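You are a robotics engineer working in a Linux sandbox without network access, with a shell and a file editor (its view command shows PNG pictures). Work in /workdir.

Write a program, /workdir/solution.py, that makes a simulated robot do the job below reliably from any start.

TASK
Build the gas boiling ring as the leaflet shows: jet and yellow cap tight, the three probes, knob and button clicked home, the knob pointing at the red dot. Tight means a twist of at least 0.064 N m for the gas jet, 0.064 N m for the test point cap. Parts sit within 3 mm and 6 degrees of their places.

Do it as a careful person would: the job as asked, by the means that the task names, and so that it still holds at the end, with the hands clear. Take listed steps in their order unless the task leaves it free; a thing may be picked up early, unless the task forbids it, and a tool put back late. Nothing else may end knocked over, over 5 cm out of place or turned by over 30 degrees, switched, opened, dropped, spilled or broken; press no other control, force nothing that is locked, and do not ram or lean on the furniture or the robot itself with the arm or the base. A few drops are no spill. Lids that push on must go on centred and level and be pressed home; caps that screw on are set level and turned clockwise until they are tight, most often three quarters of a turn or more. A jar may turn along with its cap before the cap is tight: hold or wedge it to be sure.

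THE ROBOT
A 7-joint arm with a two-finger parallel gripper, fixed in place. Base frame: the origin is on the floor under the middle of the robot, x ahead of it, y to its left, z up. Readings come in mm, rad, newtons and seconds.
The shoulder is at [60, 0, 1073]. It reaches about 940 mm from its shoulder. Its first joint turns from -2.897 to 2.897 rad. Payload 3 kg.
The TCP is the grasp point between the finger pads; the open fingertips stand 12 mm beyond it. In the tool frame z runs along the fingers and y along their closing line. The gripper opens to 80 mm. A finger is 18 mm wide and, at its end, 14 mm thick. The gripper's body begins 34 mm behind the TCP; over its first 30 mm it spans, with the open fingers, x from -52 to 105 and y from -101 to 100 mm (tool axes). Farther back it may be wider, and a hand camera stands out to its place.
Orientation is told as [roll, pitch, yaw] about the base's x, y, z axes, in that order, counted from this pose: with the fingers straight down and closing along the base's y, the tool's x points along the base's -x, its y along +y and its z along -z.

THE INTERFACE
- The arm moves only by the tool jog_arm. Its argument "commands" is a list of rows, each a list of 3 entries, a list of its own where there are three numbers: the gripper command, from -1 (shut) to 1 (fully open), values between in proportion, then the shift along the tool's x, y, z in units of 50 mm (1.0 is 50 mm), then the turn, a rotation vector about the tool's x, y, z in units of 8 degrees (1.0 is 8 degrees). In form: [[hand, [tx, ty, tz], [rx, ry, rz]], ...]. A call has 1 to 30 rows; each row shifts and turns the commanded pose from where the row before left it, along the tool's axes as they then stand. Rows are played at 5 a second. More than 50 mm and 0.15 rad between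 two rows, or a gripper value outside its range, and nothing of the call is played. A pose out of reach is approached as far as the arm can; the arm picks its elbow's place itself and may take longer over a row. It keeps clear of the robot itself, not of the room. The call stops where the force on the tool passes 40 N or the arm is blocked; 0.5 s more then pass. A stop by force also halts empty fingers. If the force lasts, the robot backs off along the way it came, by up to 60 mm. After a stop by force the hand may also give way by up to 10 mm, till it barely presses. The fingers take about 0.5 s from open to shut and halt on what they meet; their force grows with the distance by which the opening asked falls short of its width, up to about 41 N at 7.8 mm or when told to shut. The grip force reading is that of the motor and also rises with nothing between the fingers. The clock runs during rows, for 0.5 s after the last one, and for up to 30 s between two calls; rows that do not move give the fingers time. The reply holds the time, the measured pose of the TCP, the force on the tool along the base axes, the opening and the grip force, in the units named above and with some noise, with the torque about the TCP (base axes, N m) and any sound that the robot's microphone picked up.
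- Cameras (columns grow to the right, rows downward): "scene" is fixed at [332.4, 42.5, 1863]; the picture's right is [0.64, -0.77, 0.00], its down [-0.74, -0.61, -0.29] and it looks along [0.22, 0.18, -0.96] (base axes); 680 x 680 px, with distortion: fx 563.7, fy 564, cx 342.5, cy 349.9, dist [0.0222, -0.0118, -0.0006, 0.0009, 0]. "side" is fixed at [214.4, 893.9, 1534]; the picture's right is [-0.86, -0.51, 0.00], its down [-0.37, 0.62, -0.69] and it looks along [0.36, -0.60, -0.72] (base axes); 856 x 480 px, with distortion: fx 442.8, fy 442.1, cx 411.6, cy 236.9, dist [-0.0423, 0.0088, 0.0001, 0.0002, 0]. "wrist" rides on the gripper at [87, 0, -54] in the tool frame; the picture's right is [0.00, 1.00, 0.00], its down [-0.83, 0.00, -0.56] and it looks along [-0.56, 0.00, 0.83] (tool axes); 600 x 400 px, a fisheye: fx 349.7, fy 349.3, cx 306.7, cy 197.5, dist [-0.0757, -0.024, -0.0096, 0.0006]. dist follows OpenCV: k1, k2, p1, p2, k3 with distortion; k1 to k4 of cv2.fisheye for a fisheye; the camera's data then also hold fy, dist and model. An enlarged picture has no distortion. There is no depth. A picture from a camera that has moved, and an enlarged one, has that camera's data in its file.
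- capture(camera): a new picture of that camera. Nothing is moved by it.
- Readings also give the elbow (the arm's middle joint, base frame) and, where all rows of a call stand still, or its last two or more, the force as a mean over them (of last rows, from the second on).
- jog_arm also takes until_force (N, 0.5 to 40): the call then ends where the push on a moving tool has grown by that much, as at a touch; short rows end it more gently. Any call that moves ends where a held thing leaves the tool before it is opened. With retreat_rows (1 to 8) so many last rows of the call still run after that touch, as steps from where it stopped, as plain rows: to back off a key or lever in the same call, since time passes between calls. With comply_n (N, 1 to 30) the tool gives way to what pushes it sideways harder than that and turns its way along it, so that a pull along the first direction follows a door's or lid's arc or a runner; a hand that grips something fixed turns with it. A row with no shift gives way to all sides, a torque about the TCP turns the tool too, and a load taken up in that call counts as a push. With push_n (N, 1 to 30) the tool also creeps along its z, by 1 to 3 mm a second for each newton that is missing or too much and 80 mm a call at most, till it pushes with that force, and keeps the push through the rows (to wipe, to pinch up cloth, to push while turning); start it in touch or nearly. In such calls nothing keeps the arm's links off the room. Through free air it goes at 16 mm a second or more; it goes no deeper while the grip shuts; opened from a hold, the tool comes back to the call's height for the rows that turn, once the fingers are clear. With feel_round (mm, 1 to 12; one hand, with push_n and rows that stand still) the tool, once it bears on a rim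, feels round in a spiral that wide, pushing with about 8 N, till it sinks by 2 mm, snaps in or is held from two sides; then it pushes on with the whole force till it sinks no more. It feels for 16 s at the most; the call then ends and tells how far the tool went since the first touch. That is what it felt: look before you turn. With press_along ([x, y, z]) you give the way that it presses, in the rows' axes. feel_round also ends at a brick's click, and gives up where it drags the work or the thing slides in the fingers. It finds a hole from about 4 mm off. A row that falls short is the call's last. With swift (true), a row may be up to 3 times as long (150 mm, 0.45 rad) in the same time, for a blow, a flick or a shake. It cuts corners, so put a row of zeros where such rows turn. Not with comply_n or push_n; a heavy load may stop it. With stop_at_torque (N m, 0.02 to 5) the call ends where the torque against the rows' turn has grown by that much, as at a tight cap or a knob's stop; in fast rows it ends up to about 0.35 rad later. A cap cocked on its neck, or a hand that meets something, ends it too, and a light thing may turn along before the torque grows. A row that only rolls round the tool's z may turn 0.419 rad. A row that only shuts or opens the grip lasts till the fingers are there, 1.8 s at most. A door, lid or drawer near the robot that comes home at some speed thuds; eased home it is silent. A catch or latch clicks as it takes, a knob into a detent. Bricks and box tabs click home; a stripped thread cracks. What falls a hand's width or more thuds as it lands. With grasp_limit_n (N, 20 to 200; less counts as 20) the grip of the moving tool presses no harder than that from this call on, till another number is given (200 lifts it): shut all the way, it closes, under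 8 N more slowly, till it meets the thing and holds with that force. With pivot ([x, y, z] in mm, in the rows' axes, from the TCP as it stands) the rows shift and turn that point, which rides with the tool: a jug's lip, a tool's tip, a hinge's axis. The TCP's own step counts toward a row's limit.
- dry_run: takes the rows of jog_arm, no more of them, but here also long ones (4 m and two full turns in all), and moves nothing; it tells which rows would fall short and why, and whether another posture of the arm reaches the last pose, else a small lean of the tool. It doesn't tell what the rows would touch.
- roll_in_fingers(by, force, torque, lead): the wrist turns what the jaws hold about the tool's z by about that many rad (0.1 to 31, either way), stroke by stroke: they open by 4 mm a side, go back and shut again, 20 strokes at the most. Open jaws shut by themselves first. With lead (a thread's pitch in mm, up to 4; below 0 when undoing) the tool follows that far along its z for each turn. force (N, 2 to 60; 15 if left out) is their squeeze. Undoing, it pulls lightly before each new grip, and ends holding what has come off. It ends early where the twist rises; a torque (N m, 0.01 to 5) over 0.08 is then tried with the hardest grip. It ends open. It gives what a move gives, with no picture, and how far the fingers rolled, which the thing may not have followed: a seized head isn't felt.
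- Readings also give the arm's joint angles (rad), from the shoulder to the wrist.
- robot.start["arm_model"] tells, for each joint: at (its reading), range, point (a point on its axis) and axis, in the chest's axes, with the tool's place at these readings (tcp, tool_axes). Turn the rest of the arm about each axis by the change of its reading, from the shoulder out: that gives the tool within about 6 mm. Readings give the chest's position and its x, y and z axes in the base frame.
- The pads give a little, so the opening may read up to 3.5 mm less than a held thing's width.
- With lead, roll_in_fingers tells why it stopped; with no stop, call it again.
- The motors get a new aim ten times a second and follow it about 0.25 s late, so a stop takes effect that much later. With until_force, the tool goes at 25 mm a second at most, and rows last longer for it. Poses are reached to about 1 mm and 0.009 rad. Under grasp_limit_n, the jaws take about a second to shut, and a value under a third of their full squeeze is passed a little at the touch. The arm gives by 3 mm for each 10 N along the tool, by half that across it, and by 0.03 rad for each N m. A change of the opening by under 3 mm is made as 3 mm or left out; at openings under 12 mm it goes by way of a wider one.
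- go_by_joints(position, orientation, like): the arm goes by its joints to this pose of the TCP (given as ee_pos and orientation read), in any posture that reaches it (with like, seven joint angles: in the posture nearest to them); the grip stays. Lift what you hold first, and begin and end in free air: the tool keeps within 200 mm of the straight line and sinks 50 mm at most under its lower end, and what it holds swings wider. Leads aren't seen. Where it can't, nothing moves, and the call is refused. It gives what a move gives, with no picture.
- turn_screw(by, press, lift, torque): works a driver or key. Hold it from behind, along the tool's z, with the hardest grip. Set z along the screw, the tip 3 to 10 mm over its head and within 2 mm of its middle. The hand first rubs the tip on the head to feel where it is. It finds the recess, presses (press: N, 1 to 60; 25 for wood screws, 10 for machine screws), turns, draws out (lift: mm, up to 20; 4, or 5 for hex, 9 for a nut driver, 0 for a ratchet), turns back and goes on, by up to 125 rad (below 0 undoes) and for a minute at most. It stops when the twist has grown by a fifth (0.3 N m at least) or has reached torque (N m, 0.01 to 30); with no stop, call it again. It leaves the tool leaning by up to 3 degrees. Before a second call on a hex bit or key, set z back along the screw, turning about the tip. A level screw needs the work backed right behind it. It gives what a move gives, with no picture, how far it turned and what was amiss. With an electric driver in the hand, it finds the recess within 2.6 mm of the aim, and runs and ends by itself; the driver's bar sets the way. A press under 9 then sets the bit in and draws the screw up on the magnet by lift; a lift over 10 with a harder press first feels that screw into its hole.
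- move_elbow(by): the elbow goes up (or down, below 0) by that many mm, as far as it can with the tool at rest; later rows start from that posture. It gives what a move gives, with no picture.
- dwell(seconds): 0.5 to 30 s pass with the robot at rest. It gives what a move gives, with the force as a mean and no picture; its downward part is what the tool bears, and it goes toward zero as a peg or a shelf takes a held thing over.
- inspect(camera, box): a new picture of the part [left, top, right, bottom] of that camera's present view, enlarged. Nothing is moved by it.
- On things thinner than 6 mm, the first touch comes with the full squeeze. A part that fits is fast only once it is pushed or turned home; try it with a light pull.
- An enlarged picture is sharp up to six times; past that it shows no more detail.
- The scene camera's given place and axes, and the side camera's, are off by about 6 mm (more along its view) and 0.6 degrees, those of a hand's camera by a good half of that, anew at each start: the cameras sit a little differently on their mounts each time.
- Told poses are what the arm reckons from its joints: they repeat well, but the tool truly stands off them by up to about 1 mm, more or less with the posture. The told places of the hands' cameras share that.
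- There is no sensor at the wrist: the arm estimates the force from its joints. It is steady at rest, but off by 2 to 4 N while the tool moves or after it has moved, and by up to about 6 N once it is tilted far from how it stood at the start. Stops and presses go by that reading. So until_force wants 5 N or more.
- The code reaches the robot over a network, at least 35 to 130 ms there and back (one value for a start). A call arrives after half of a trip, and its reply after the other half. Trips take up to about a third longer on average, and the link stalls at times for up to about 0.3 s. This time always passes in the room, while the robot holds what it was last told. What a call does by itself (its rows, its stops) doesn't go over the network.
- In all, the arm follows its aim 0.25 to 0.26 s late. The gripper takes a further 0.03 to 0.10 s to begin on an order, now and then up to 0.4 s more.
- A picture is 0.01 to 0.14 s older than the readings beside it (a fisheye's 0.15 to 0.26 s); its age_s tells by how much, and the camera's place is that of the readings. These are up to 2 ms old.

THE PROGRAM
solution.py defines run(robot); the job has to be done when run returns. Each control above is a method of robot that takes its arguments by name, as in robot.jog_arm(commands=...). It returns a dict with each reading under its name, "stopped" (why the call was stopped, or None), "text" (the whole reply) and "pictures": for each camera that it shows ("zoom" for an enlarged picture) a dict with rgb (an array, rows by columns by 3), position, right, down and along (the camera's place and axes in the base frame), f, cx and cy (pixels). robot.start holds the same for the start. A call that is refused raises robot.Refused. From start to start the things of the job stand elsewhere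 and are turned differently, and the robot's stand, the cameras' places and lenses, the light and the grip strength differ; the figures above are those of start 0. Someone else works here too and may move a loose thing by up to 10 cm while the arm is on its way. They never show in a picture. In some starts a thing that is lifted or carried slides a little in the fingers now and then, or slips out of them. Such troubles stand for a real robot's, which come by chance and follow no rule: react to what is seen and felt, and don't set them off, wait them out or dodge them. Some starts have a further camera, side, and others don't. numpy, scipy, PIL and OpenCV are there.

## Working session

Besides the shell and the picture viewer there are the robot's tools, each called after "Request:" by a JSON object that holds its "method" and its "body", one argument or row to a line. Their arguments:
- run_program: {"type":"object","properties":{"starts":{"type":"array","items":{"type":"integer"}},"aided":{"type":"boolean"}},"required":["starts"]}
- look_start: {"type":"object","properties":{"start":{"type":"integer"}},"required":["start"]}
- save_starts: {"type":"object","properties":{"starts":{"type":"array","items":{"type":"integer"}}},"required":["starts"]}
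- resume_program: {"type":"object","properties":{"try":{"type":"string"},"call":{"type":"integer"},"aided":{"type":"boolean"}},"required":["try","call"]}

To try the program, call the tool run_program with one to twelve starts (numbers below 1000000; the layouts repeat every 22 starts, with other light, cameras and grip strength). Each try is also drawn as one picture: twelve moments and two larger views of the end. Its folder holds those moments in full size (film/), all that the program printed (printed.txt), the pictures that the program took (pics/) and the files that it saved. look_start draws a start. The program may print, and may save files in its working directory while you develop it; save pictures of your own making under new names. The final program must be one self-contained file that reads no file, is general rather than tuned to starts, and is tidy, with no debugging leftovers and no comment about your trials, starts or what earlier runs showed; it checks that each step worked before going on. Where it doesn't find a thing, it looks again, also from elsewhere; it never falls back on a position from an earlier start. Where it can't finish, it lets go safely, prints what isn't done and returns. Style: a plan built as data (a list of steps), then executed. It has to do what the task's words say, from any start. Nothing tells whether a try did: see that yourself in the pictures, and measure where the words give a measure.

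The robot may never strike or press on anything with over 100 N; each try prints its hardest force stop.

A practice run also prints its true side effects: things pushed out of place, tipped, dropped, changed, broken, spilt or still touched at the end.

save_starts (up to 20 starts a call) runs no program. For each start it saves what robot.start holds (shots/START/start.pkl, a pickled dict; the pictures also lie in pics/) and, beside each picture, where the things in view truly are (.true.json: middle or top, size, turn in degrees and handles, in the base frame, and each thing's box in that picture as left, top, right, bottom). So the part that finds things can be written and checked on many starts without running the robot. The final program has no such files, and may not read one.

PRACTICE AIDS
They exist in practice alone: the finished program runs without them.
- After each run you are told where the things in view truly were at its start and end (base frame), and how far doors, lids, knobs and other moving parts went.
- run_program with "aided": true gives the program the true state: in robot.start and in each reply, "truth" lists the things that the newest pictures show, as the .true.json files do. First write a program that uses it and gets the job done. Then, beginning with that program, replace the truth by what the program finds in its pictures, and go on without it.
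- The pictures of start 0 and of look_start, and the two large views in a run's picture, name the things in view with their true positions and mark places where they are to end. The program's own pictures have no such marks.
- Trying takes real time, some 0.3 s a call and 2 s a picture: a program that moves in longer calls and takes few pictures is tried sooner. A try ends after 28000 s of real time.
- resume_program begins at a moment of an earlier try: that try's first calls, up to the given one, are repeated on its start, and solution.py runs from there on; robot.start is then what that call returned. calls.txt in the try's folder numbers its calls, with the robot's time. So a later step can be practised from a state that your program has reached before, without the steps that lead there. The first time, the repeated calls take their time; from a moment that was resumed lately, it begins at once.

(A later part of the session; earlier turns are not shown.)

View /workdir/v/b.png

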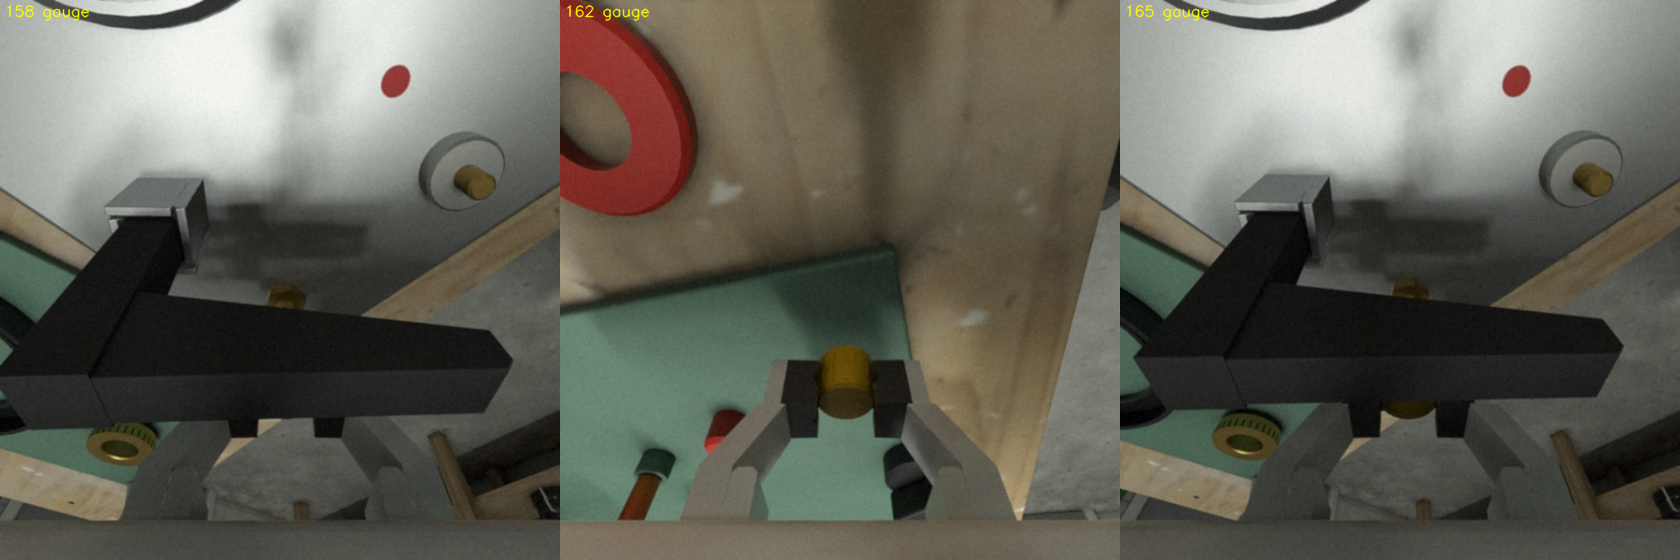

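View /workdir/v/a.png

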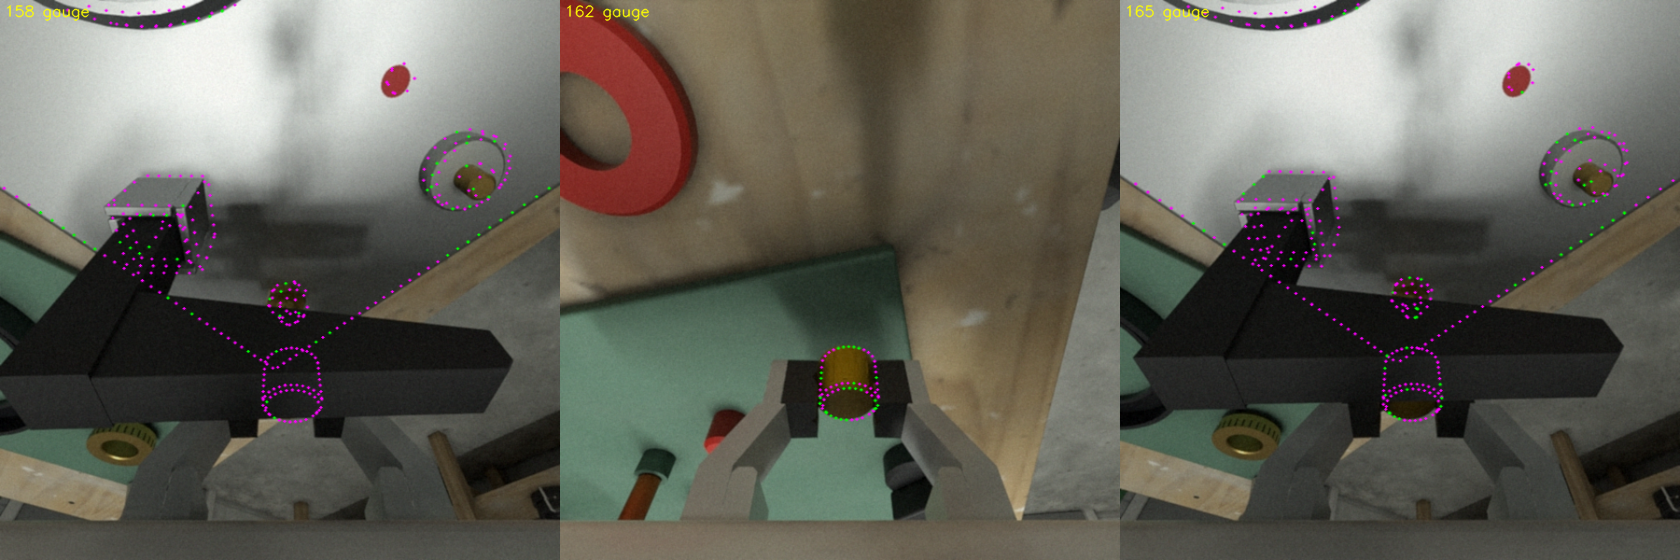

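```bash
cd /workdir && cat src/j_hand.py
```

```text
# ---------------------------------------------------------------- moving the hand over the bench

HEADROOM, SAG, TOUCH, EMPTY = 10.0, 14.0, 7.0, 0.8
LINE_OF_SIGHT = np.array([-0.56, 0, 0.83])
TURNS = np.array([spin(Z, angle) for angle in circle(24)])


def arch(heights):
    """The lowest line that bends only downward and passes over all the heights."""
    marks, top = np.arange(len(heights)), heights.copy()
    for first, last in itertools.combinations(marks, 2):
        top = np.maximum(top, np.interp(marks, [first, last], heights[[first, last]], -np.inf, -np.inf))
    return top


def alike(tools, other):
    return np.all(np.abs(tools - other)[..., :3, :] < [0.35, 0.35, 0.35, 7], axis=(-2, -1))


@dataclass
class Grip:
    cost: float
    hold: Hold = None
    tool: np.ndarray = None


def best_grip(batches, entries, exits):
    """The best hold that takes a part from its place to a goal; its cost is infinite where there is none."""
    best = Grip(np.inf)
    for batch in batches:
        if batch[0].cost < best.cost and batch[0].entry is not None:
            batch = tuple(itertools.compress(batch, entries(batch)[1] < best.cost))
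        if batch and batch[0].cost < best.cost and np.isfinite(exits(batch)).any():
            tools, costs = entries(batch)
            costs = costs + exits(batch)
            if costs.min() < best.cost:
                best = Grip(costs.min(), batch[np.argmin(costs)], tools[np.argmin(costs)])
    return best


def lies_for(part, grip):
    """Ways to let a part go tilted: so that it settles on its foot or its side, or else as the grip lifts it."""
    kind, righting = part.kind, rotvec(swing(part.pose[:3, 2], Z))
    if kind.holder and part.pose[2, 2] > 0.9:
        return [spin(Y, angle) for angle in (1.2, -1.2, 0.8, -0.8) if kind is not PAN_REST]
    lies = [pose(turn=righting - share * kind.tipping * unit(righting)) @ part.pose for share in (0.4, 0.7, 0.88)
            if not kind.holder and np.linalg.norm(righting) > kind.tipping]
    return lies + ([grip.tool @ inverse(grip.hold.at)] if grip.hold else [])


class Hand:
    """Moves the gripper, and the part in it, clear of what stands on the bench."""

    def __init__(self, arm, bench):
        self.arm, self.bench = arm, bench
        self.held, self.width, self.origin = None, 0.0, None

    @property
    def carried(self):
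        """The held part's pose in the room."""
        return self.arm.tool @ self.held.pose

    def safe_heights(self, tools):
        """How high each tool pose has to be for passing over things, even if the held part sags in the fingers."""
        relief = self.bench.relief()
        room = np.minimum(relief.hand_room(tools, self.arm.opening, 12), relief.arm_room(self.arm.posture(tools), 12))
        if self.held:
            room = np.minimum(room, relief.room_at(tools @ self.held.pose, self.held.kind.mesh.cloud(4.0), 12) - SAG)
        return tools[:, 2, 3] + HEADROOM - room

    def rise(self, height=0.0):
        """Lifts the tool straight up by so much, or more till it is clear of its neighbours."""
        tool = self.arm.tool
        height = max(height, self.safe_heights(tool[None])[0] - tool[2, 3])
        if height > 2:
            self.arm.move(raised(tool, height), step=12 if self.held else 25)

    def approach(self, target):
        """Goes to the target, or as low over it as is safe from the side."""
        arm = self.arm
        self.rise()
        if arm.wound:
            arm.unwind()
        way = arm.between(arm.tool, target, 10 if self.held else 13, 0.042)
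        heights = self.safe_heights(way)
        heights[1:-1] = ndimage.maximum_filter1d(heights, 3)[1:-1]
        heights[[0, -1]] = np.maximum(heights, way[:, 2, 3])[[0, -1]]
        way[:, 2, 3] = arch(heights)
        arm.move(*way[:0:-3][::-1])
        arm.lift_elbow()
        if apart(arm.tool, way[-1]) > 1.5:
            arm.move(way[-1])

    def lower(self, target, force=TOUCH):
        """Sinks straight to the target, or till something resists; gives how far over it the tool stays."""
        arm = self.arm
        gap = (arm.tool - target)[2, 3]
        miss = inverse(arm.tool) @ raised(target, gap)
        if np.linalg.norm(miss[:3, 3]) > 6 or np.linalg.norm(rotvec(miss)) > 0.1:
            raise Hitch('the arm does not reach the place')
        for height, step in ((max(gap - 2, 0), 2.0), (12.0, 5.0), (4.0, 2.0), (0.0, 2.0)):
            if (height < gap - 1 or not height) and arm.follow([raised(target, height)], step, until_force=force):
                break
        return (arm.tool - target)[2, 3]

    def press(self, force, harder=False, **options):
        """Presses straight down till something clicks or the time is up, and takes the load off again."""
        arm = self.arm
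        down = (arm.tool[:3, :3].T @ -Z).tolist()
        for _ in range(1 if options else 2):
            if not arm.heard:
                arm.call('jog_arm', commands=arm.still(12), push_n=force, press_along=down, **options)
        if harder and not arm.heard:
            arm.follow([raised(arm.tool, -2)], 0.5, until_force=6)
        if arm.reading['force'][2] > 12:
            arm.move(raised(arm.tool, 0.02 * arm.reading['force'][2]))

    def straighten(self, seat):
        """Leans the held part, whose foot has found the seat's mouth, till it stands right over the seat."""
        carried = self.carried
        foot, grip = np.r_[seat[:2, 3], carried[2, 3]], apply(carried, inverse(self.held.pose)[2, 3] * Z)
        tool = pose(foot) @ swing(grip - foot, Z) @ pose(-foot) @ self.arm.tool
        self.arm.move(tool)
        self.held.pose = inverse(tool) @ pose(foot, carried[:3, :3])

    def grasp(self, part, hold):
        """Shuts on the part, and checks that it is between the fingers."""
        self.arm.set_jaws(0)
        least = part.kind.least if hold.entry is None else EMPTY
        if self.arm.opening < least:
            self.bench.missed.append(part.middle)
        if not least <= self.arm.opening < hold.width + 3.5:
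            raise Hitch(f'the fingers shut on {self.arm.opening:.1f} mm, not on the {part.kind.name}')
        self.bench.loose.remove(part)
        self.bench.note_holder(part)
        self.held = Part(part.kind, inverse(self.arm.tool) @ part.pose if hold.entry is None else inverse(hold.at))
        self.origin, self.width = part.pose, self.arm.opening

    def release(self):
        """Opens a little; gives the part as it is left."""
        part = Part(self.held.kind, self.carried, 1.0)
        self.held = None
        self.arm.set_jaws(self.width + 9)
        return part

    def back_off(self):
        """Draws the fingers back along their own line if they stand under something."""
        if self.bench.relief().hand_room(self.arm.tool[None], self.arm.opening, 0)[0] < -8:
            self.arm.move(self.arm.tool @ pose(-36 * Z), step=9)

    def nudge(self, part, shunned):
        """Pushes the part to where the hand has more room, if there is a way to; shuns that push from then on."""
        arm = self.arm
        nudges = sorted(self.plan_nudges(part),
                        key=lambda nudge: nudge[0] + sum(3 * alike(nudge[1], other) for other in shunned))
        for _, start, stroke, shift in nudges[:1]:
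            shunned.append(start)
            self.rise(20)
            arm.set_jaws(0)
            self.approach(start)
            start = raised(start, max(self.lower(raised(start, -6)) - 5.2, -0.5))
            arm.move(start)
            arm.follow([shifted(start, stroke)], 2.0, until_force=2 * TOUCH)
            part.pose = shifted(part.pose, shift)
            self.rise(20)
            arm.set_jaws(50)

    def has_lost_it(self):
        return self.arm.opening < EMPTY

    def has_slid(self):
        """Whether the part has slid so far that it hangs by a thin end, if at all."""
        return self.arm.opening < 0.7 * self.width - 1.5

    def costs(self, relief, tools, width, opening):
        """How poor each tool pose is for holding something of that width; infinite where the hand has no room."""
        shape, tools = tools.shape[:-2], tools.reshape(-1, 4, 4)
        costs = np.where((tools[:, 2, 2] < -0.3) & (np.abs(tools[:, 2, 1]) < 0.5), 4 * tools[:, 2, 1] ** 2, np.inf)

        def barred(room):
            return np.where(room < 0.7, np.inf, 0)

        def of_arm(tools):
            posture = self.arm.posture(tools)
            return 2 * posture.strain + barred(relief.arm_room(posture, 2))

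        def of_hand(tools):
            swept = np.vstack([fingers(gap).cloud(3.0) for gap in range(round(width), round(opening), 24)])
            room = np.minimum(relief.hand_room(tools, opening, 2), relief.room_at(tools, swept, 0))
            wide = relief.hand_room(tools, opening, 6, 2)
            return barred(room) + 0.5 * ramp(room, 3, 0.7) + ramp(room - wide, 0, 4) * ramp(wide, 3, 0)

        for stage in (lambda tools: barred(relief.hand_room(tools, opening, 2, 20)), of_arm, of_hand):
            left = np.isfinite(costs)
            if left.any():
                costs[left] += stage(tools[left])
        return costs.reshape(shape)

    def entries(self, relief, part, shunned=(), near=None):
        """A function that gives, for a batch of holds, the best tool pose to take the part with each, and its cost."""
        @functools.cache
        def judge(batch):
            tools = np.array([hold.tools(part) for hold in batch])
            costs = self.costs(relief, tools, batch[0].width, batch[0].opening) + [[hold.cost] for hold in batch]
            costs += sum(2 * alike(tools, other) for other in shunned)
            for index in np.flatnonzero(np.isfinite(costs[:, 0])) if batch[0].entry is not None else ():
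                turned = tools[index, 0] @ inverse(batch[index].at)
                costs[index] += 8 * ramp(relief.room(apply(turned, part.kind.mesh.cloud(4.0)), 0), -3, -20)
            if near is not None:
                costs += np.linalg.norm((tools - near)[..., :3, :3], axis=(-2, -1))
            return tools[np.arange(len(batch)), costs.argmin(axis=1)], costs.min(axis=1)
        return judge

    def exits(self, relief, goals):
        """A function that tells how poor each hold of a batch is for setting a part down at the best of the goals."""
        @functools.cache
        def judge(batch):
            tools = np.array([goals @ hold.at for hold in batch])
            grazing = ramp(tools[..., 2, :3] @ LINE_OF_SIGHT, -0.5, -0.15)
            costs = self.costs(relief, tools, batch[0].width, batch[0].width + 9) + 2 * grazing
            return costs.min(axis=1, initial=np.inf)
        return judge

    def plan_grip(self, part, goals, shunned=(), near=None, anyhow=False, gone=()):
        relief = self.bench.relief(part, *gone)
        return best_grip(part.batches(anyhow), self.entries(relief, part, shunned, near), self.exits(relief, goals))

    def can_take(self, part, *gone):
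        """Whether the hand has room for any hold on the part, were those other parts gone."""
        entries = self.entries(self.bench.relief(part, *gone), part)
        return any(np.isfinite(entries(batch)[1]).any() for batch in part.batches(anyhow=True))

    def can_nudge(self, part, *gone):
        return any(self.plan_nudges(part, *gone))

    def plan_nudges(self, part, *gone):
        """The pushes with shut fingers after which the part can be taken: cost, tool pose, stroke, part's shift."""
        relief, batches, alone = self.bench.relief(part, *gone), part.batches(anyhow=True), Relief(0)
        alone.add(part.kind.mesh, part.pose)
        cloud = apply(part.pose, part.kind.mesh.cloud(3.0))
        turns = STANCES[::5] @ pose(-12 * Z)
        for angle, far in itertools.product(circle(4 if part.kind.holder else 8), (10, 20, 30)):
            way = level(heading(part.pose[:, 2]) + angle)
            gaps = cloud[:, 2] - relief.under(cloud + np.arange(0, far + 1, 2)[:, None, None] * way, 0)
            jams = np.sum(gaps < -2, axis=1)
            if jams[-1] > 2 or jams.max() > 2 + jams[0] * (part.pose[2, 2] < 0.9) or gaps[-1].min() > MAT + 2:
                continue
            behind = (cloud - part.middle)[np.abs((cloud - part.middle) @ np.cross(way, Z)) < 14] @ way
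            starts = shifted(turns, part.middle + (behind.min() - 17) * way)
            starts[:, 2, 3] += 1.2 - relief.room_at(starts, FINGERTIPS, 2)
            met = np.array([alone.room(apply(starts, FINGERTIPS) + step * way, 0) < -1.5 for step in range(0, 36, 2)])
            run_up = 2 * met.argmax(axis=0)
            strokes = (run_up + far)[:, None] * way
            costs = np.where(run_up > 0, self.costs(relief, starts, 0, 1) + 0.05 * run_up, np.inf)
            for share in (0.3, 0.7, 1):
                costs[relief.hand_room(np.array(list(map(shifted, starts, share * strokes))), 0, 2, 2) < 0.7] = np.inf
            best, pushed = np.argmin(costs), Part(part.kind, shifted(part.pose, far * way))
            if np.isfinite(costs[best]):
                after = best_grip(batches, self.entries(relief, pushed), lambda batch: 0).cost
                if np.isfinite(after):
                    yield costs[best] + after + far / 20, starts[best], strokes[best], far * way

    def plan_halt(self, part, goals):
        """Poses in which the part can be set down, to be taken again for one of the goals or for a further halt."""
        relief, kind = self.bench.relief(part), part.kind
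        here, onward = self.entries(relief, part), self.exits(relief, goals)
        batches = [batch for batch in part.batches(anyhow=True) if np.isfinite(here(batch)[1]).any()]
        places = self.bench.free_places(relief, kind.mesh.size / 2 + 10, self.arm.shoulder)
        standing = [resting(kind, np.eye(4), place, relief) for place in places if not kind.holder]
        lying = [resting(kind, spin(Z, yaw) @ fall, place, relief)
                 for place in places for fall in kind.falls if -0.9 < fall[2, 2] < 0.5 for yaw in circle(8)]
        to_stand = self.exits(relief, np.reshape([T @ TURNS[::2] for T in standing[:3]], (-1, 4, 4)))
        for halts, exits in ((standing, onward), (lying, onward), (lying, to_stand)):
            costs = [best_grip(Part(kind, T).batches(), self.entries(relief, Part(kind, T)), exits).cost for T in halts]
            for cost, T in sorted(zip(costs, halts), key=lambda pair: pair[0])[:16]:
                poses = T @ (kind.spins if halts is lying else TURNS)
                if np.isfinite(cost) and np.isfinite(best_grip(batches, here, self.exits(relief, poses)).cost):
                    return poses
        lies = lies_for(part, best_grip(batches, here, lambda batch: 0))
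        for lie, lift, place in itertools.product(lies, (0, 8), places[:4]):
            poses = raised([resting(kind, turn @ pose(turn=lie[:3, :3]), place, relief) for turn in TURNS[::2]], lift)
            if np.isfinite(best_grip(batches, here, self.exits(relief, poses)).cost):
                return poses
        raise Hitch(f'no hold takes the {kind.name} to its seat')

    def plan_placing(self, goals, shunned=()):
        """The goal at which the hand has the best place, holding the part as it does."""
        tools = goals @ inverse(self.held.pose)
        for relief, lift in itertools.product((self.bench.relief(), self.bench.relief(self.held)), (0, 1.5, 3)):
            costs = self.costs(relief, raised(tools, lift), self.width + 1.2, self.width + 10)
            if np.isfinite(costs.min()):
                costs += sum(2 * alike(tools, other) for other in shunned)
                return goals[np.argmin(costs + 0.1 * np.abs(self.arm.posture(tools).roll + 0.785))]
        raise Hitch(f'the hand has no room to set the {self.held.kind.name} down')
```

```bash
cd /workdir && cat src/i_bench.py src/e_relief.py src/f_eyes.py
```

```text
# ---------------------------------------------------------------- what stands on the bench

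ROLLERS = (JET, YELLOW_CAP, BUTTON)


@dataclass(eq=False)
class Part:
    kind: Kind
    pose: np.ndarray = None
    score: float = 0.0

    @property
    def middle(self):
        return apply(self.pose, self.kind.mesh.middle)

    def batches(self, anyhow=False):
        """The holds on it as it lies, with the makeshift ones if it is only to be moved."""
        kind, upright = self.kind, self.pose[2, 2] > 0.9
        spare = makeshift(kind, *rotvec(self.pose)) if anyhow and not (upright and kind.holder) else []
        return kind.batches + ([] if upright else kind.prone_batches) + spare

    def overlaps(self, other, share=0.35):
        """Whether more than that share of the one lies over or under the other."""
        ours, theirs = (apply(part.pose, part.kind.mesh.skin(part.kind.mesh.size / 14)[0]) for part in (self, other))
        if np.linalg.norm(self.middle - other.middle) > self.kind.mesh.size + other.kind.mesh.size:
            return False
        near = np.linalg.norm(ours[:, None, :2] - theirs[:, :2], axis=-1) < 5
        return max(near.any(axis=0).mean(), near.any(axis=1).mean()) > share

    def echoes(self, other):
        """Whether it may be just the other part, seen again and mistaken."""
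        ours, theirs = self.kind, other.kind
        unlike = ours.mesh.size > 1.8 * theirs.mesh.size or ours.paint in VIVID and theirs.paint == 'black'
        return (ours.paint == theirs.paint or not unlike) and self.overlaps(other)


def nearest(T, parts):
    return min(parts, key=lambda part: apart(part.pose, T))


def find_base(view, guess):
    """The base's pose near a guess of its middle, and how surely the picture shows it."""
    poses = [spot(*guess, yaw) for yaw in circle(72)]
    found = [fit(BASE, T, [view], [20, 20, 10, 1e-3, 1e-3, 0.1], (10, 6, 4, 2.5, 1.5), count=400)
             for _, T in search(view, lambda T: BASE, poses, 150, 6)[:4]]
    T, support = max(found, key=lambda pair: pair[1][0])
    return T, support[0]


def calibrate(base, views):
    """The base's pose, and how the hand's camera sits on its mount, from pictures of the base and the fingers."""
    meshes = [BASE] * len(views) + [fingers(round(view.opening, 1)) for view in views]

    def placed(values):
        return base @ pose(values[:3], values[3:6]), pose(values[6:9], values[9:])

    def settled(values, reaches):
        def seen(values):
            T, mount = placed(values)
            return [apply(inverse(trace.view.told @ mount) @ (T if mesh is BASE else trace.view.tool), trace.points)
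                    for trace, mesh in zip(traces, meshes)]

        for reach in reaches:
            T, mount = placed(values)
            for view in views:
                view.camera = view.told @ mount
            traces = [Trace(view, BASE, T, reach, 500, hand_screens(view)) for view in views]
            traces += [Trace(view, mesh, view.tool, reach, 150) for view, mesh in zip(views, meshes[len(views):])]
            values = adjust(traces, seen, values, [15, 15, 15, 1e-3, 1e-3, 0.05, 4, 4, 5, 0.008, 0.008, 0.008], reach)
        return np.array([trace.support(points, 0.5) for trace, points in zip(traces, seen(values))]), values

    rough = settled(np.zeros(12), (12, 8, 5, 3, 2))[1]
    deeper = np.r_[-Z, np.zeros(3), (inverse(views[0].told) @ views[0].tool)[:3, 2], np.zeros(3)]
    supports, values = max((settled(rough + depth * deeper, (2, 1.5, 1, 0.8)) for depth in range(-12, 13, 3)),
                           key=lambda pair: pair[0].sum())
    return *placed(values), supports[:len(views)].min()


def colour_cast(base, views):
    """The hues that the light lends to the bare steel of the base's plate."""
    plate = apply(base, [(x, y, 0) for x in range(-100, 101, 8) for y in range(-150, 101, 8)])
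    tones = np.vstack([view.rgb[tuple(pixels[view.inside(pixels)].astype(int).T[::-1])]
                       for view in views for pixels in [view.project(plate)]])
    warm, sunny, light = hues(tones)
    usable = (light > 40) & (light < 240)
    return np.median([warm[usable], sunny[usable]], axis=1) if usable.sum() > 50 else (0, 0)


def find_leaflet(view, front):
    """The leaflet's pose, given a frame at the base's far edge whose y points away from the robot."""
    poses = [front @ spot(x, 70, 0, turn) for x in (-120, 0, 120) for turn in np.radians(np.arange(-36, 37, 3))]
    found = [fit(LEAFLET, T, [view], [20, 20, 1, 1e-3, 1e-3, 0.1], (10, 6, 4), count=300)
             for _, T in search(view, lambda T: LEAFLET, poses, 90, 5, 'steel')[:6]]
    scores = [support[0] * paint_share(view, LEAFLET, T, 'steel') for T, support in found]
    return found[np.argmax(scores)][0], max(scores)


def from_above(views, masks, height):
    """The masks of the pictures as they fall on a level, on the grid of a height map."""
    for view, mask in zip(views, masks):
        to_camera = inverse(view.camera)
        origin = apply(to_camera, (Relief.CORNER, Relief.CORNER, height))
        lens = np.array([[view.f, 0, view.middle[0]], [0, view.f, view.middle[1]], [0, 0, 1]])
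        warp = lens @ np.c_[to_camera[:3, 1::-1] * Relief.CELL, origin]
        yield cv2.warpPerspective(mask, warp, (Relief.COUNT,) * 2, flags=cv2.INTER_LINEAR | cv2.WARP_INVERSE_MAP)


def patches(mask, least):
    """The outlines of the mask's patches of at least that area."""
    mask = cv2.morphologyEx(mask.astype(np.uint8), cv2.MORPH_OPEN, np.ones((3, 3)))
    mask = cv2.morphologyEx(mask, cv2.MORPH_CLOSE, np.ones((17, 17)))
    lines = cv2.findContours(mask, cv2.RETR_EXTERNAL, cv2.CHAIN_APPROX_NONE)[0]
    return [line for line in lines if cv2.contourArea(line) > least]


def cloth_in(view, floor):
    """1 where the picture shows the bundle of cloth, and far below 0 where it surely shows something else."""
    outline = np.zeros(view.rgb.shape[:2], np.float32)
    scale = view.scale(view.on_plane(view.size / 2, floor))
    lines = patches(paint(view, 'orange') > 0.5, 2500 * scale ** 2)
    if lines:
        cv2.fillConvexPoly(outline, cv2.convexHull(np.vstack(lines)), 1)
    other = np.maximum(paint(view, 'bench'), paint(view, 'clear') - paint(view, 'steel') - paint(view, 'copper'))
    return outline - 10 * (1 - outline) * other


def rectangle(line):
    """The corners of the rectangle whose sides run along the most of an outline."""
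    points, found = line[:, 0] - line[:, 0].mean(axis=0), []
    for angle in np.radians(np.arange(0, 90, 0.5)):
        ways = np.array([level(angle + quarter)[:2] for quarter in circle(4)])
        counts = [np.bincount(np.rint(reach[reach > 0.7 * reach.max()]).astype(int)) for reach in ways @ points.T]
        votes = [ndimage.gaussian_filter1d(count.astype(float), 0.8, mode='constant') for count in counts]
        sides = ways * [[np.argmax(vote)] for vote in votes]
        found.append((sum(map(max, votes)), sides + np.roll(sides, 1, axis=0)))
    return np.rint(max(found, key=lambda pair: pair[0])[1] + line[:, 0].mean(axis=0)).astype(np.int32)


def map_ground(views, floor):
    """The bench's top with its mats and the cloth."""
    ground = Relief(floor)
    green, bench = (sum(from_above(views, [paint(view, name) for view in views], floor + MAT))
                    for name in ('green', 'bench'))
    for line in patches(green > 0.5 * bench + 0.02, 20000 / Relief.CELL ** 2):
        cv2.fillConvexPoly(ground.heights, rectangle(line), floor + MAT)
    masks = [cloth_in(view, floor) for view in views]
    for height in floor + np.arange(10, CLOTH, 10):
        lines = patches(sum(from_above(views, masks, height)) > 0.5, 1000 / Relief.CELL ** 2)
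        cv2.fillPoly(ground.heights, sorted(lines, key=cv2.contourArea)[-1:], float(height + 10))
    ground.soft = ground.heights > floor + 2 * MAT
    return ground


def in_the_open(view, kind, T, ground):
    """How fully the picture shows that part, with the bench or the base round it (0 to 1)."""
    middle = apply(T, kind.mesh.middle)
    height = ground.support(middle)
    ring = np.r_[middle[:2], height] + np.array([level(a) for a in circle(24)]) * (kind.mesh.size * 0.55 + 9)
    around = paint_at(view, 'bench' if height < ground.floor + 30 else 'clear', ring).sum() / 24
    return paint_share(view, kind.mesh, T, 'clear') * ramp(around, 0.1, 0.4)


def promise(view, kind, T, ground):
    """How far a rough match deserves a closer look; a black part's does not if all round it is black, too."""
    spill = paint_at(view, 'black', halo(view, kind.shown(T), T)).sum() / 24 * (kind.paint == 'black')
    return (0.3 + in_the_open(view, kind, T, ground)) * (1 - spill) ** 2


def leads(views, kind, ground, blocks, fallen):
    """The places at which the pictures roughly show a part of that kind, the likeliest first: (place, picture)."""
    turns = kind.lies(False)[:24 if kind is PAN_REST else 1] + (kind.lies(True)[::2] if fallen else [])
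    marks = []
    for view in views:
        marks += [(score * promise(view, kind, T, ground), apply(T, kind.mesh.middle), view)
                  for score, T in sweep(view, kind, ground, blocks, turns)]
        view.slim()
    return [(place, view) for _, place, view in sorted(marks, key=lambda mark: -mark[0])]


def find_parts(views, ground, blocks, wanted, others, fallen):
    """The wanted kinds' parts in the pictures and their close rivals, the surest first, each in a place of its own."""
    found = []
    for view in views:
        view.known = others
    for kind in sorted(set(wanted), key=lambda kind: -kind.mesh.size):
        screens = [(part.kind.mesh, part.pose) for part in others if part.kind.paint == kind.paint]
        larger = [part for part in found if part.score > SURE
                  and part.kind.paint == kind.paint and part.kind.mesh.size > 2 * kind.mesh.size]
        ways = (False, True) if fallen or kind in ROLLERS else (False,)
        places = {view: [] for view in views}
        for place, view in leads(views, kind, ground, blocks, fallen):
            fresh = all(np.linalg.norm(place - other) > 12 for other in places[view])
            taken = any(np.linalg.norm((place - part.middle)[:2]) < part.kind.mesh.size / 2 for part in larger)
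            if fresh and not taken and sum(map(len, places.values())) < 4 * (1 + fallen + wanted.count(kind)):
                places[view].append(place)
        for view in views:
            for place in places[view]:
                T, scores = recognise(kind, [view], place, 12, ground, ways, screens=screens, keen=fallen)
                found.append(Part(kind, T, scores[0] * in_the_open(view, kind, T, ground)))
            view.slim()
    parts = []
    for part in sorted(found, key=lambda part: -part.score):
        spare = wanted.count(part.kind) - sum(other.kind is part.kind for other in parts)
        least = FAINT if fallen else RIVAL if spare <= 0 else SEEN
        if part.score > least and spare > -2 and not any(map(part.echoes, [*others, *parts])):
            parts.append(part)
    return parts


class Bench:
    """What is known of the bench: the base, the ground, the loose parts and those that are fitted."""

    def __init__(self):
        self.base, self.leaflet, self.ground = None, None, Relief(BENCH_HEIGHT + 280)
        self.loose, self.holders, self.missed, self.fitted = [], [], [], {}

    def built(self):
        return [Part(step.kind, self.base @ at, 1.0) for step, at in self.fitted.items()]

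    def screens(self, point, without=None):
        """The parts and holders that may stand in the way of a close look at the point."""
        holders = [(mesh, T) for mesh, T in self.holders if without and 20 < apart(T, without.pose) < 150]
        return holders + [(part.kind.mesh, part.pose) for part in self.loose + self.built()
                          if part is not without and np.linalg.norm(part.middle - point) < 200]

    def relief(self, *without):
        """All that stands on the bench; or all that is firm, other than parts that are to be taken."""
        relief = self.ground.copy(firm=bool(without))
        solids = [(part.kind.mesh, part.pose) for part in self.loose + self.built()
                  if not any(other.kind is part.kind and apart(other.pose, part.pose) < 1 for other in without)]
        for mesh, T in solids + self.holders + ([] if self.base is None else [(BASE, self.base)]):
            relief.add(mesh, T)
        return relief

    def note_holder(self, part):
        """Notes where the holder is that an upright part stands in, if it needs one and stands on the bench."""
        if part.kind.holder and part.pose[2, 2] > 0.98 and part.pose[2, 3] < self.ground.floor + 2 * MAT:
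            self.holders = [(mesh, T) for mesh, T in self.holders if apart(T, part.pose) > 20]
            self.holders.append((part.kind.holder, spot(*part.pose[:3, 3], heading(part.pose[:, 0]))))

    def admits(self, part, least=SEEN):
        """Whether to believe in a loose part there; it takes more where the fingers have failed to get one."""
        middle = apply(inverse(self.base), part.middle)
        inside = np.any((np.linalg.norm(FITTINGS[:, :2] - middle[:2], axis=1) < 3) & (FITTINGS[:, 2] > middle[2] + 2))
        walled = middle[2] < -8 and np.all(np.abs(middle[:2] - (0, -24)) < (122, 146))
        misses = sum(np.linalg.norm(place - part.middle) < 12 for place in self.missed)
        return (part.score > least + 0.07 * misses and np.linalg.norm(part.middle[:2]) < 1050
                and not walled and (part.kind.mesh.size > 40 or not inside))

    def furnish(self, ground):
        """Takes that as the ground, with the base and the leaflet on it."""
        self.ground = ground
        ground.add(PLATE_TOP, self.base)
        for T in self.leaflet:
            ground.add(LEAFLET, T)

    def bare_round(self, part, width):
        """Takes the mats and the cloth round a part to end sooner by that width; the fingers feel if they don't."""
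        ground, foot = self.ground, apply(part.pose, part.kind.mesh.corners)[:, 2].min()
        reach = int(part.kind.mesh.size / 2 + 30) // 2
        patch = tuple(slice(at - reach, at + reach + 1) for at in ground.cells(part.middle))
        heights = ground.heights[patch]
        doubted = (ground.soft[patch] | (heights < ground.floor + 2 * MAT)) & (heights > foot)
        pared = ndimage.minimum_filter(np.where(ground.soft[patch], ground.floor, heights), width + 1)
        heights[doubted] = np.maximum(pared, foot)[doubted]

    def blocks(self, highest):
        """The middles of squares that cover the bench within reach of the base, where it is no higher than that."""
        middle, square = self.place(0, 0), np.arange(-12, 13) * BLOCK
        right, away = self.place(1, 0) - middle, self.place(0, 1) - middle
        places = [middle + (x, y, 0) for x in square for y in square
                  if abs(right @ (x, y, 0)) < 660 and -300 < away @ (x, y, 0) < 260]
        places = [np.r_[place[:2], self.ground.support(place)] for place in places]
        return [place for place in places if place[2] < self.ground.floor + highest]

    def free_places(self, relief, radius, shoulder):
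        """A few flat and roomy places on the mats and on the base, well within reach."""
        places = [self.place(right, away) for right in range(-480, 481, 15) for away in range(-180, 181, 15)]
        places = np.array([place for place in places if relief.is_flat(place, radius)])
        places[:, 2] = relief.under(places)
        rise = places[:, 2] - relief.floor
        places = places[(np.abs(rise - MAT) < 1) | (np.abs(rise - PLATE) < 2)]
        crowding = sum(ramp(relief.under(places, margin) - places[:, 2], 0, 40) for margin in (30, 60, 100))
        picked = []
        awkward = np.abs(np.linalg.norm((places - shoulder)[:, :2], axis=1) - 540) / 100
        for place in places[np.argsort(crowding + awkward)]:
            if len(picked) < 6 and all(np.linalg.norm(place - other) > 90 for other in picked):
                picked.append(place)
        return picked

    def place(self, right, away):
        """A point of the bench's top, counted from the base's middle as the robot sees it."""
        middle = apply(self.base, (0, -24, -PLATE))
        back = self.base[:3, 1] * np.sign(self.base[:3, 1] @ middle)
        return middle + right * np.cross(back, Z) + away * back


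# ---------------------------------------------------------------- the bench as a height map

class Relief:
    """The height of whatever stands on the bench, on a grid round the robot."""

    CELL, COUNT, CORNER = 2.0, 1200, -1200.0

    def __init__(self, floor):
        self.floor, self.heights = floor, np.full((self.COUNT, self.COUNT), floor, np.float32)
        self.soft, self._swollen = np.zeros_like(self.heights, bool), {}

    def copy(self, firm=False):
        """The same heights, or those that are left where loose folds of cloth give way."""
        other = Relief(self.floor)
        other.heights[:] = np.where(self.soft & firm, np.minimum(self.heights, self.floor + CLOTH_CORE), self.heights)
        return other

    def cells(self, points):
        index = np.clip(np.rint((points[..., :2] - self.CORNER) / self.CELL), 0, self.COUNT - 1).astype(int)
        return index[..., 0], index[..., 1]

    def add(self, mesh, T):
        points = apply(T, mesh.cloud(1.3))
        np.maximum.at(self.heights, self.cells(points), points[:, 2].astype(np.float32))
        self._swollen = {}

    def swollen(self, margin):
        if margin not in self._swollen:
            size = 2 * round(margin / self.CELL) + 1
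            shape = cv2.getStructuringElement(cv2.MORPH_ELLIPSE if size < 20 else cv2.MORPH_RECT, (size, size))
            self._swollen[margin] = cv2.dilate(self.heights, shape)
        return self._swollen[margin]

    def under(self, points, margin=2):
        """The greatest height within the margin of each point."""
        return self.swollen(margin)[self.cells(np.asarray(points))]

    def support(self, point):
        """The height of the flat on which a thing at that point would lie."""
        return float(np.median(self.heights[self.cells(point + 14 * np.array([level(a) for a in circle(9)]))]))

    def around(self, point, radius):
        """Some cells within the radius of the point."""
        return self.cells(point + radius * np.array([level(a) * share for a in circle(16) for share in (0.5, 1)]))

    def is_flat(self, point, radius):
        return np.ptp(self.heights[self.around(point, radius)]) < 0.5

    def lowest(self, point, radius):
        """The least height at which something could lie within the radius of the point."""
        cells = self.around(point, radius)
        return self.floor if self.soft[cells].any() else float(self.heights[cells].min())

    def bears(self, points, middle):
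        """Whether a thing made up of the points touches the heights on all sides of its middle."""
        feet = points[points[:, 2] < self.under(points, 4) + 3] - middle
        return all(np.any(feet @ level(way) > -3) for way in circle(8))

    def buries(self, points):
        """The share of the points that lie deep in something firm."""
        return np.mean((points[:, 2] < self.under(points, 0) - 20) & ~self.soft[self.cells(points)])

    def room(self, points, margin):
        """How far each set of points could sink before it meets something within the margin."""
        return np.min(points[..., 2] - self.under(points, margin), axis=-1)

    def room_at(self, poses, points, margin):
        """The same for one set of points at each of the poses."""
        groups = np.array_split(poses, len(poses) * len(points) // 100000 + 1)
        return np.concatenate([self.room(apply(group, points), margin) for group in groups])

    def hand_room(self, tools, opening, margin, every=1):
        """The same for the hand at each of the tool poses, judged by every so many of its points."""
        return np.minimum(self.room_at(tools, fingers(round(opening)).cloud(3.0)[::every], margin),
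                          self.room_at(tools, PALM[::every], margin + 2) - 1.5)

    def arm_room(self, posture, margin):
        """The same for the wrist and the forearm."""
        return self.room((posture.joints[:, :, None] + JOINT).reshape(len(posture.joints), -1, 3), margin + 10) - 8

    def screens(self, eyes, point):
        """Whether something stands between each eye and the point."""
        way = unit(eyes - point)[:, None] * np.arange(14, 200, 3)[:, None]
        return self.room(point + way, 2) < 0


# ---------------------------------------------------------------- the cameras

class Eyes:
    """Takes enlarged pictures with the hand's camera, and picks the places to take them from."""

    def __init__(self, arm):
        self.arm, self.lens = arm, arm.robot.start['pictures']['wrist']
        self.rig = inverse(arm.tool) @ View(self.lens).told
        self.mount, self.cast = np.eye(4), (0, 0)

    def pixel(self, point):
        """Where a point lies in the camera's distorted picture, and the pixels to a mm there."""
        lens, seen = self.lens, apply(inverse(self.arm.tool @ self.rig), point)
        matrix = np.array([[lens['f'], 0, lens['cx']], [0, lens.get('fy', lens['f']), lens['cy']], [0, 0, 1]])
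        project = cv2.fisheye.projectPoints if lens.get('model') == 'fisheye' else cv2.projectPoints
        distortion = np.array(lens.get('dist', [0] * 4), float)
        pixel = project(seen.reshape(1, 1, 3), np.zeros(3), np.zeros(3), matrix, distortion)[0]
        return pixel.ravel(), lens['f'] / np.linalg.norm(seen)

    def zoom(self, point, radius):
        """A picture of what lies within the radius of the point."""
        size = np.array(self.lens['rgb'].shape[1::-1])
        pixel, scale = self.pixel(point)
        half = min(max(radius * scale, 34), size.min() / 2)
        middle = np.clip(pixel, half, size - half)
        box = np.rint([*(middle - half), *(middle + half)]).astype(int).tolist()
        view = View(self.arm.call('inspect', camera='wrist', box=box)['pictures']['zoom'], self.mount, self.cast,
                    opening=self.arm.opening)
        view.tool = view.told @ inverse(self.rig)
        return view

    def viewpoint(self, relief, point, distance, slant, unlike=()):
        """A free tool pose that aims the camera at the point, from another side than the given views."""
        choices = itertools.product((0.8, 1, 1.3, 1.7), circle(12), (1.1, 0.8, 0.5, 0.25, 0, -0.3))
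        stretch, yaws, pitches = np.array(list(choices)).T
        tools = np.array([spin(Z, yaw) @ spin(Y, pitch) @ DOWN for yaw, pitch in zip(yaws, pitches)])
        looks = (tools @ self.rig)[:, :3]
        eyes = point - (distance * stretch)[:, None] * looks[:, :, 2]
        tools[:, :3, 3] = eyes - looks[:, :, 3]
        posture, now = self.arm.posture(tools), self.arm.posture(self.arm.tool)
        cost = (2 * posture.strain + 3 * (np.arccos(-looks[:, 2, 2]) - slant) ** 2 + 2 * np.abs(stretch - 1)
                + 0.6 * pitches ** 2 + 0.1 * np.abs(posture.roll - now.roll) + 3 * relief.screens(eyes, point))
        cost[np.minimum(relief.hand_room(tools, self.arm.opening, 16, 5), relief.arm_room(posture, 16)) < 15] = np.inf
        for view in unlike:
            cost += 2 * ramp(looks[:, :, 2] @ unit(point - view.eye), 0.75, 1.0)
        if np.isinf(cost.min()):
            raise Hitch('there is no place to look from')
        return tools[np.argmin(cost)]
```

```bash
cd /workdir && cat src/c_shapes.py && grep -n "TEST_POINT\|CORNERS\|SPINDLE\|STEM\|PROBE_SEATS" src/g_parts.py | head -20 && grep -n "PAN_REST = " -A14 src/g_parts.py && grep -c STAND runs/0[45]*/trace.txt runs/06*/trace.txt | grep -v ":0"
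```

```text
# ---------------------------------------------------------------- the shapes of the hand and the things

def spot(x, y, z=0.0, turn=0.0):
    return pose((x, y, z), (0, 0, turn))


def finger(at):
    pad = [(-8.8, -5.5), (8.8, -5.5), (8.8, 9.7), (5.4, 11.7), (-5.4, 11.7), (-8.8, 9.7)]
    flat = at @ spin(X, np.pi / 2)
    return [prism(pad, -9.4, 0, flat), prism(pad, -14.4, -9.4, flat),
            prism(oblong((-10.7, 10.7), (20.5, 25.6)), -27.5, -5.9, at, oblong((-9, 9), (8.2, 16))),
            block((-10.7, 10.7), (12, 26), (-36, -27.5), at)]


@functools.cache
def fingers(gap):
    return Mesh(*finger(spot(0, gap / 2)), *finger(spot(0, -gap / 2, 0, np.pi)))


PALM = Mesh(prism(oblong((-31, 31), (-104, 102)), -98, -34, top=oblong((-18, 18), (-101, 100))),
            block((-53, -29), (-18, 18), (-92, -42)),
            block((-15, 15), (-15, 15), (-30, 0), pose((87, 0, -54), -0.59 * Y)),
            prism(oblong((30, 55), (-6, 6)), -108, -68, top=oblong((80, 105), (-6, 6))),
            block((-40, 40), (-96, 100), (-148, -100)), peg(47, -200, -98, sides=12)).cloud(9.0)
FINGERTIPS = Mesh(block((-9, 9), (-14, 14), (-6, 12))).cloud(2.0)
PALM_FACE = Mesh(block((-53, 18), (-101, 100), (-36, -34)))
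JOINT = 62 * np.array([[np.cos(a) * np.sin(b), np.sin(a) * np.sin(b), -np.cos(b)]
                       for a in circle(8) for b in (0.3, 0.9, 1.5)])

BENCH_HEIGHT, PLATE, MAT, CLOTH, CLOTH_CORE = 740.0, 70.7, 8.0, 90.0, 38.0
PROBE_SEATS = {'left': (-44, 0), 'front': (0, -44), 'right': (44, 0)}
CORNERS = [spot(*112 * level(a)[:2], 0, a) for a in np.pi / 4 + circle(4)]
TEST_POINT, SPINDLE, STEM, RED_DOT = (-80, -137), (0, -137), (80, -137), (0, -101)

BASE = Mesh(
    block((-119, 119), (-167.1, 119), (-60, -1.8)),
    lathe([(54.9, 0), (60, 0), (60, 4), (57.6, 7.9), (54.9, 7.9)], 48),
    peg(15, 0, 12.1, 1.2), peg(3.85, 12.1, 20.8, 0.9, 16),
    *[lathe([(5, 0), (8.5, 0), (8.5, 12), (6.4, 12), (5, 10.6)], 24, spot(*at)) for at in PROBE_SEATS.values()],
    *[lathe([(10.5, 0), (16, 0), (16, 25.9), (12.3, 25.9), (10.5, 23.9)], 4, pose(at[:3, 3])) for at in CORNERS],
    peg(3.85, -1, 0.3, 0, 24, spot(*RED_DOT)),
    peg(12.05, 0, 8.45, 1.2, 32, spot(*SPINDLE)), peg(3.95, 8.45, 17.8, 0, 16, spot(*SPINDLE)),
    peg(9, 0, 4.8, 0, 6, spot(*TEST_POINT, 0, np.pi / 6)), peg(3.87, 4.8, 13.75, 0.9, 16, spot(*TEST_POINT)),
    peg(10.9, 0, 3.8, 0, 32, spot(*STEM)), peg(4, 3.8, 11.65, 0, 16, spot(*STEM)))
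FITTINGS = np.vstack([BASE.cloud(3.0), [(*at, 12) for at in PROBE_SEATS.values()]])
PLATE_TOP = Mesh(block((-120, 120), (-168, 120), (-2, 0)), block((60, 90), (120, 140), (-40, -20)))
LEAFLET = Mesh(block((-211, 211), (0, 2), (0, 299), spin(X, -0.54)))
PROBE_HOLDER = Mesh(peg(9, 0, 11.5, sides=12))
REST_HOLDER = Mesh(block((-12, 12), (-12, 12), (0, 22)))
203:PAN_REST = Kind('pan rest', 'black', pan_rest(0), holds(14, (30, 80.5), 73, BOTH_WAYS),
204-                (spin(X, np.pi / 2), spin(X, -np.pi / 2), spin(Y, -0.82)), 1, REST_HOLDER, pan_rest(22),
205-                prone_holds=prone_holds(pan_rest(0)),
206-                pinches=[(height * Z, np.array([X, -X, Y, -Y])) for height in range(5, 78, 12)]
207-                + [(73 * Z - along * X, np.array([Z, -Z, Y, -Y])) for along in range(20, 70, 12)])
208-BEZEL = Kind('knob bezel', 'red', Mesh(lathe([(12.5, 0), (28, 0), (28, 6), (26, 8), (12.5, 8)])),
209-             holds(56, (0, 6), 12.8), (UPSIDE_DOWN,))
210-KNOB = Kind('gas knob', 'black', Mesh(bored(20, 13, 2), block((-5, 5), (-18.6, 18.6), (13, 28.2)),
211-                                      block((-1.6, 1.6), (3.9, 17.1), (28, 28.3))),
212-            holds(10, (13, 28.2), 26, (np.pi / 2, -np.pi / 2), above=14)
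213-            + holds(40, (0, 11), 14, circle(12), leans=(0, 20), cost=1.5),
214-            (spin(Y, 2.25), spin(Y, -2.25), UPSIDE_DOWN), 1)
215-BUTTON = Kind('spark button', 'red', Mesh(bored(9, 16, 2)),
216-              holds(18, (0, 14), 15) + holds(18, (0, 14), 12, **LYING), (ON_SIDE, UPSIDE_DOWN))
runs/041_start21/trace.txt:1
runs/042_start21/trace.txt:1
runs/043_start21/trace.txt:1
runs/044_start49/trace.txt:2
runs/046_start52/trace.txt:1
runs/055_start100/trace.txt:1
runs/062_start110/trace.txt:1
```

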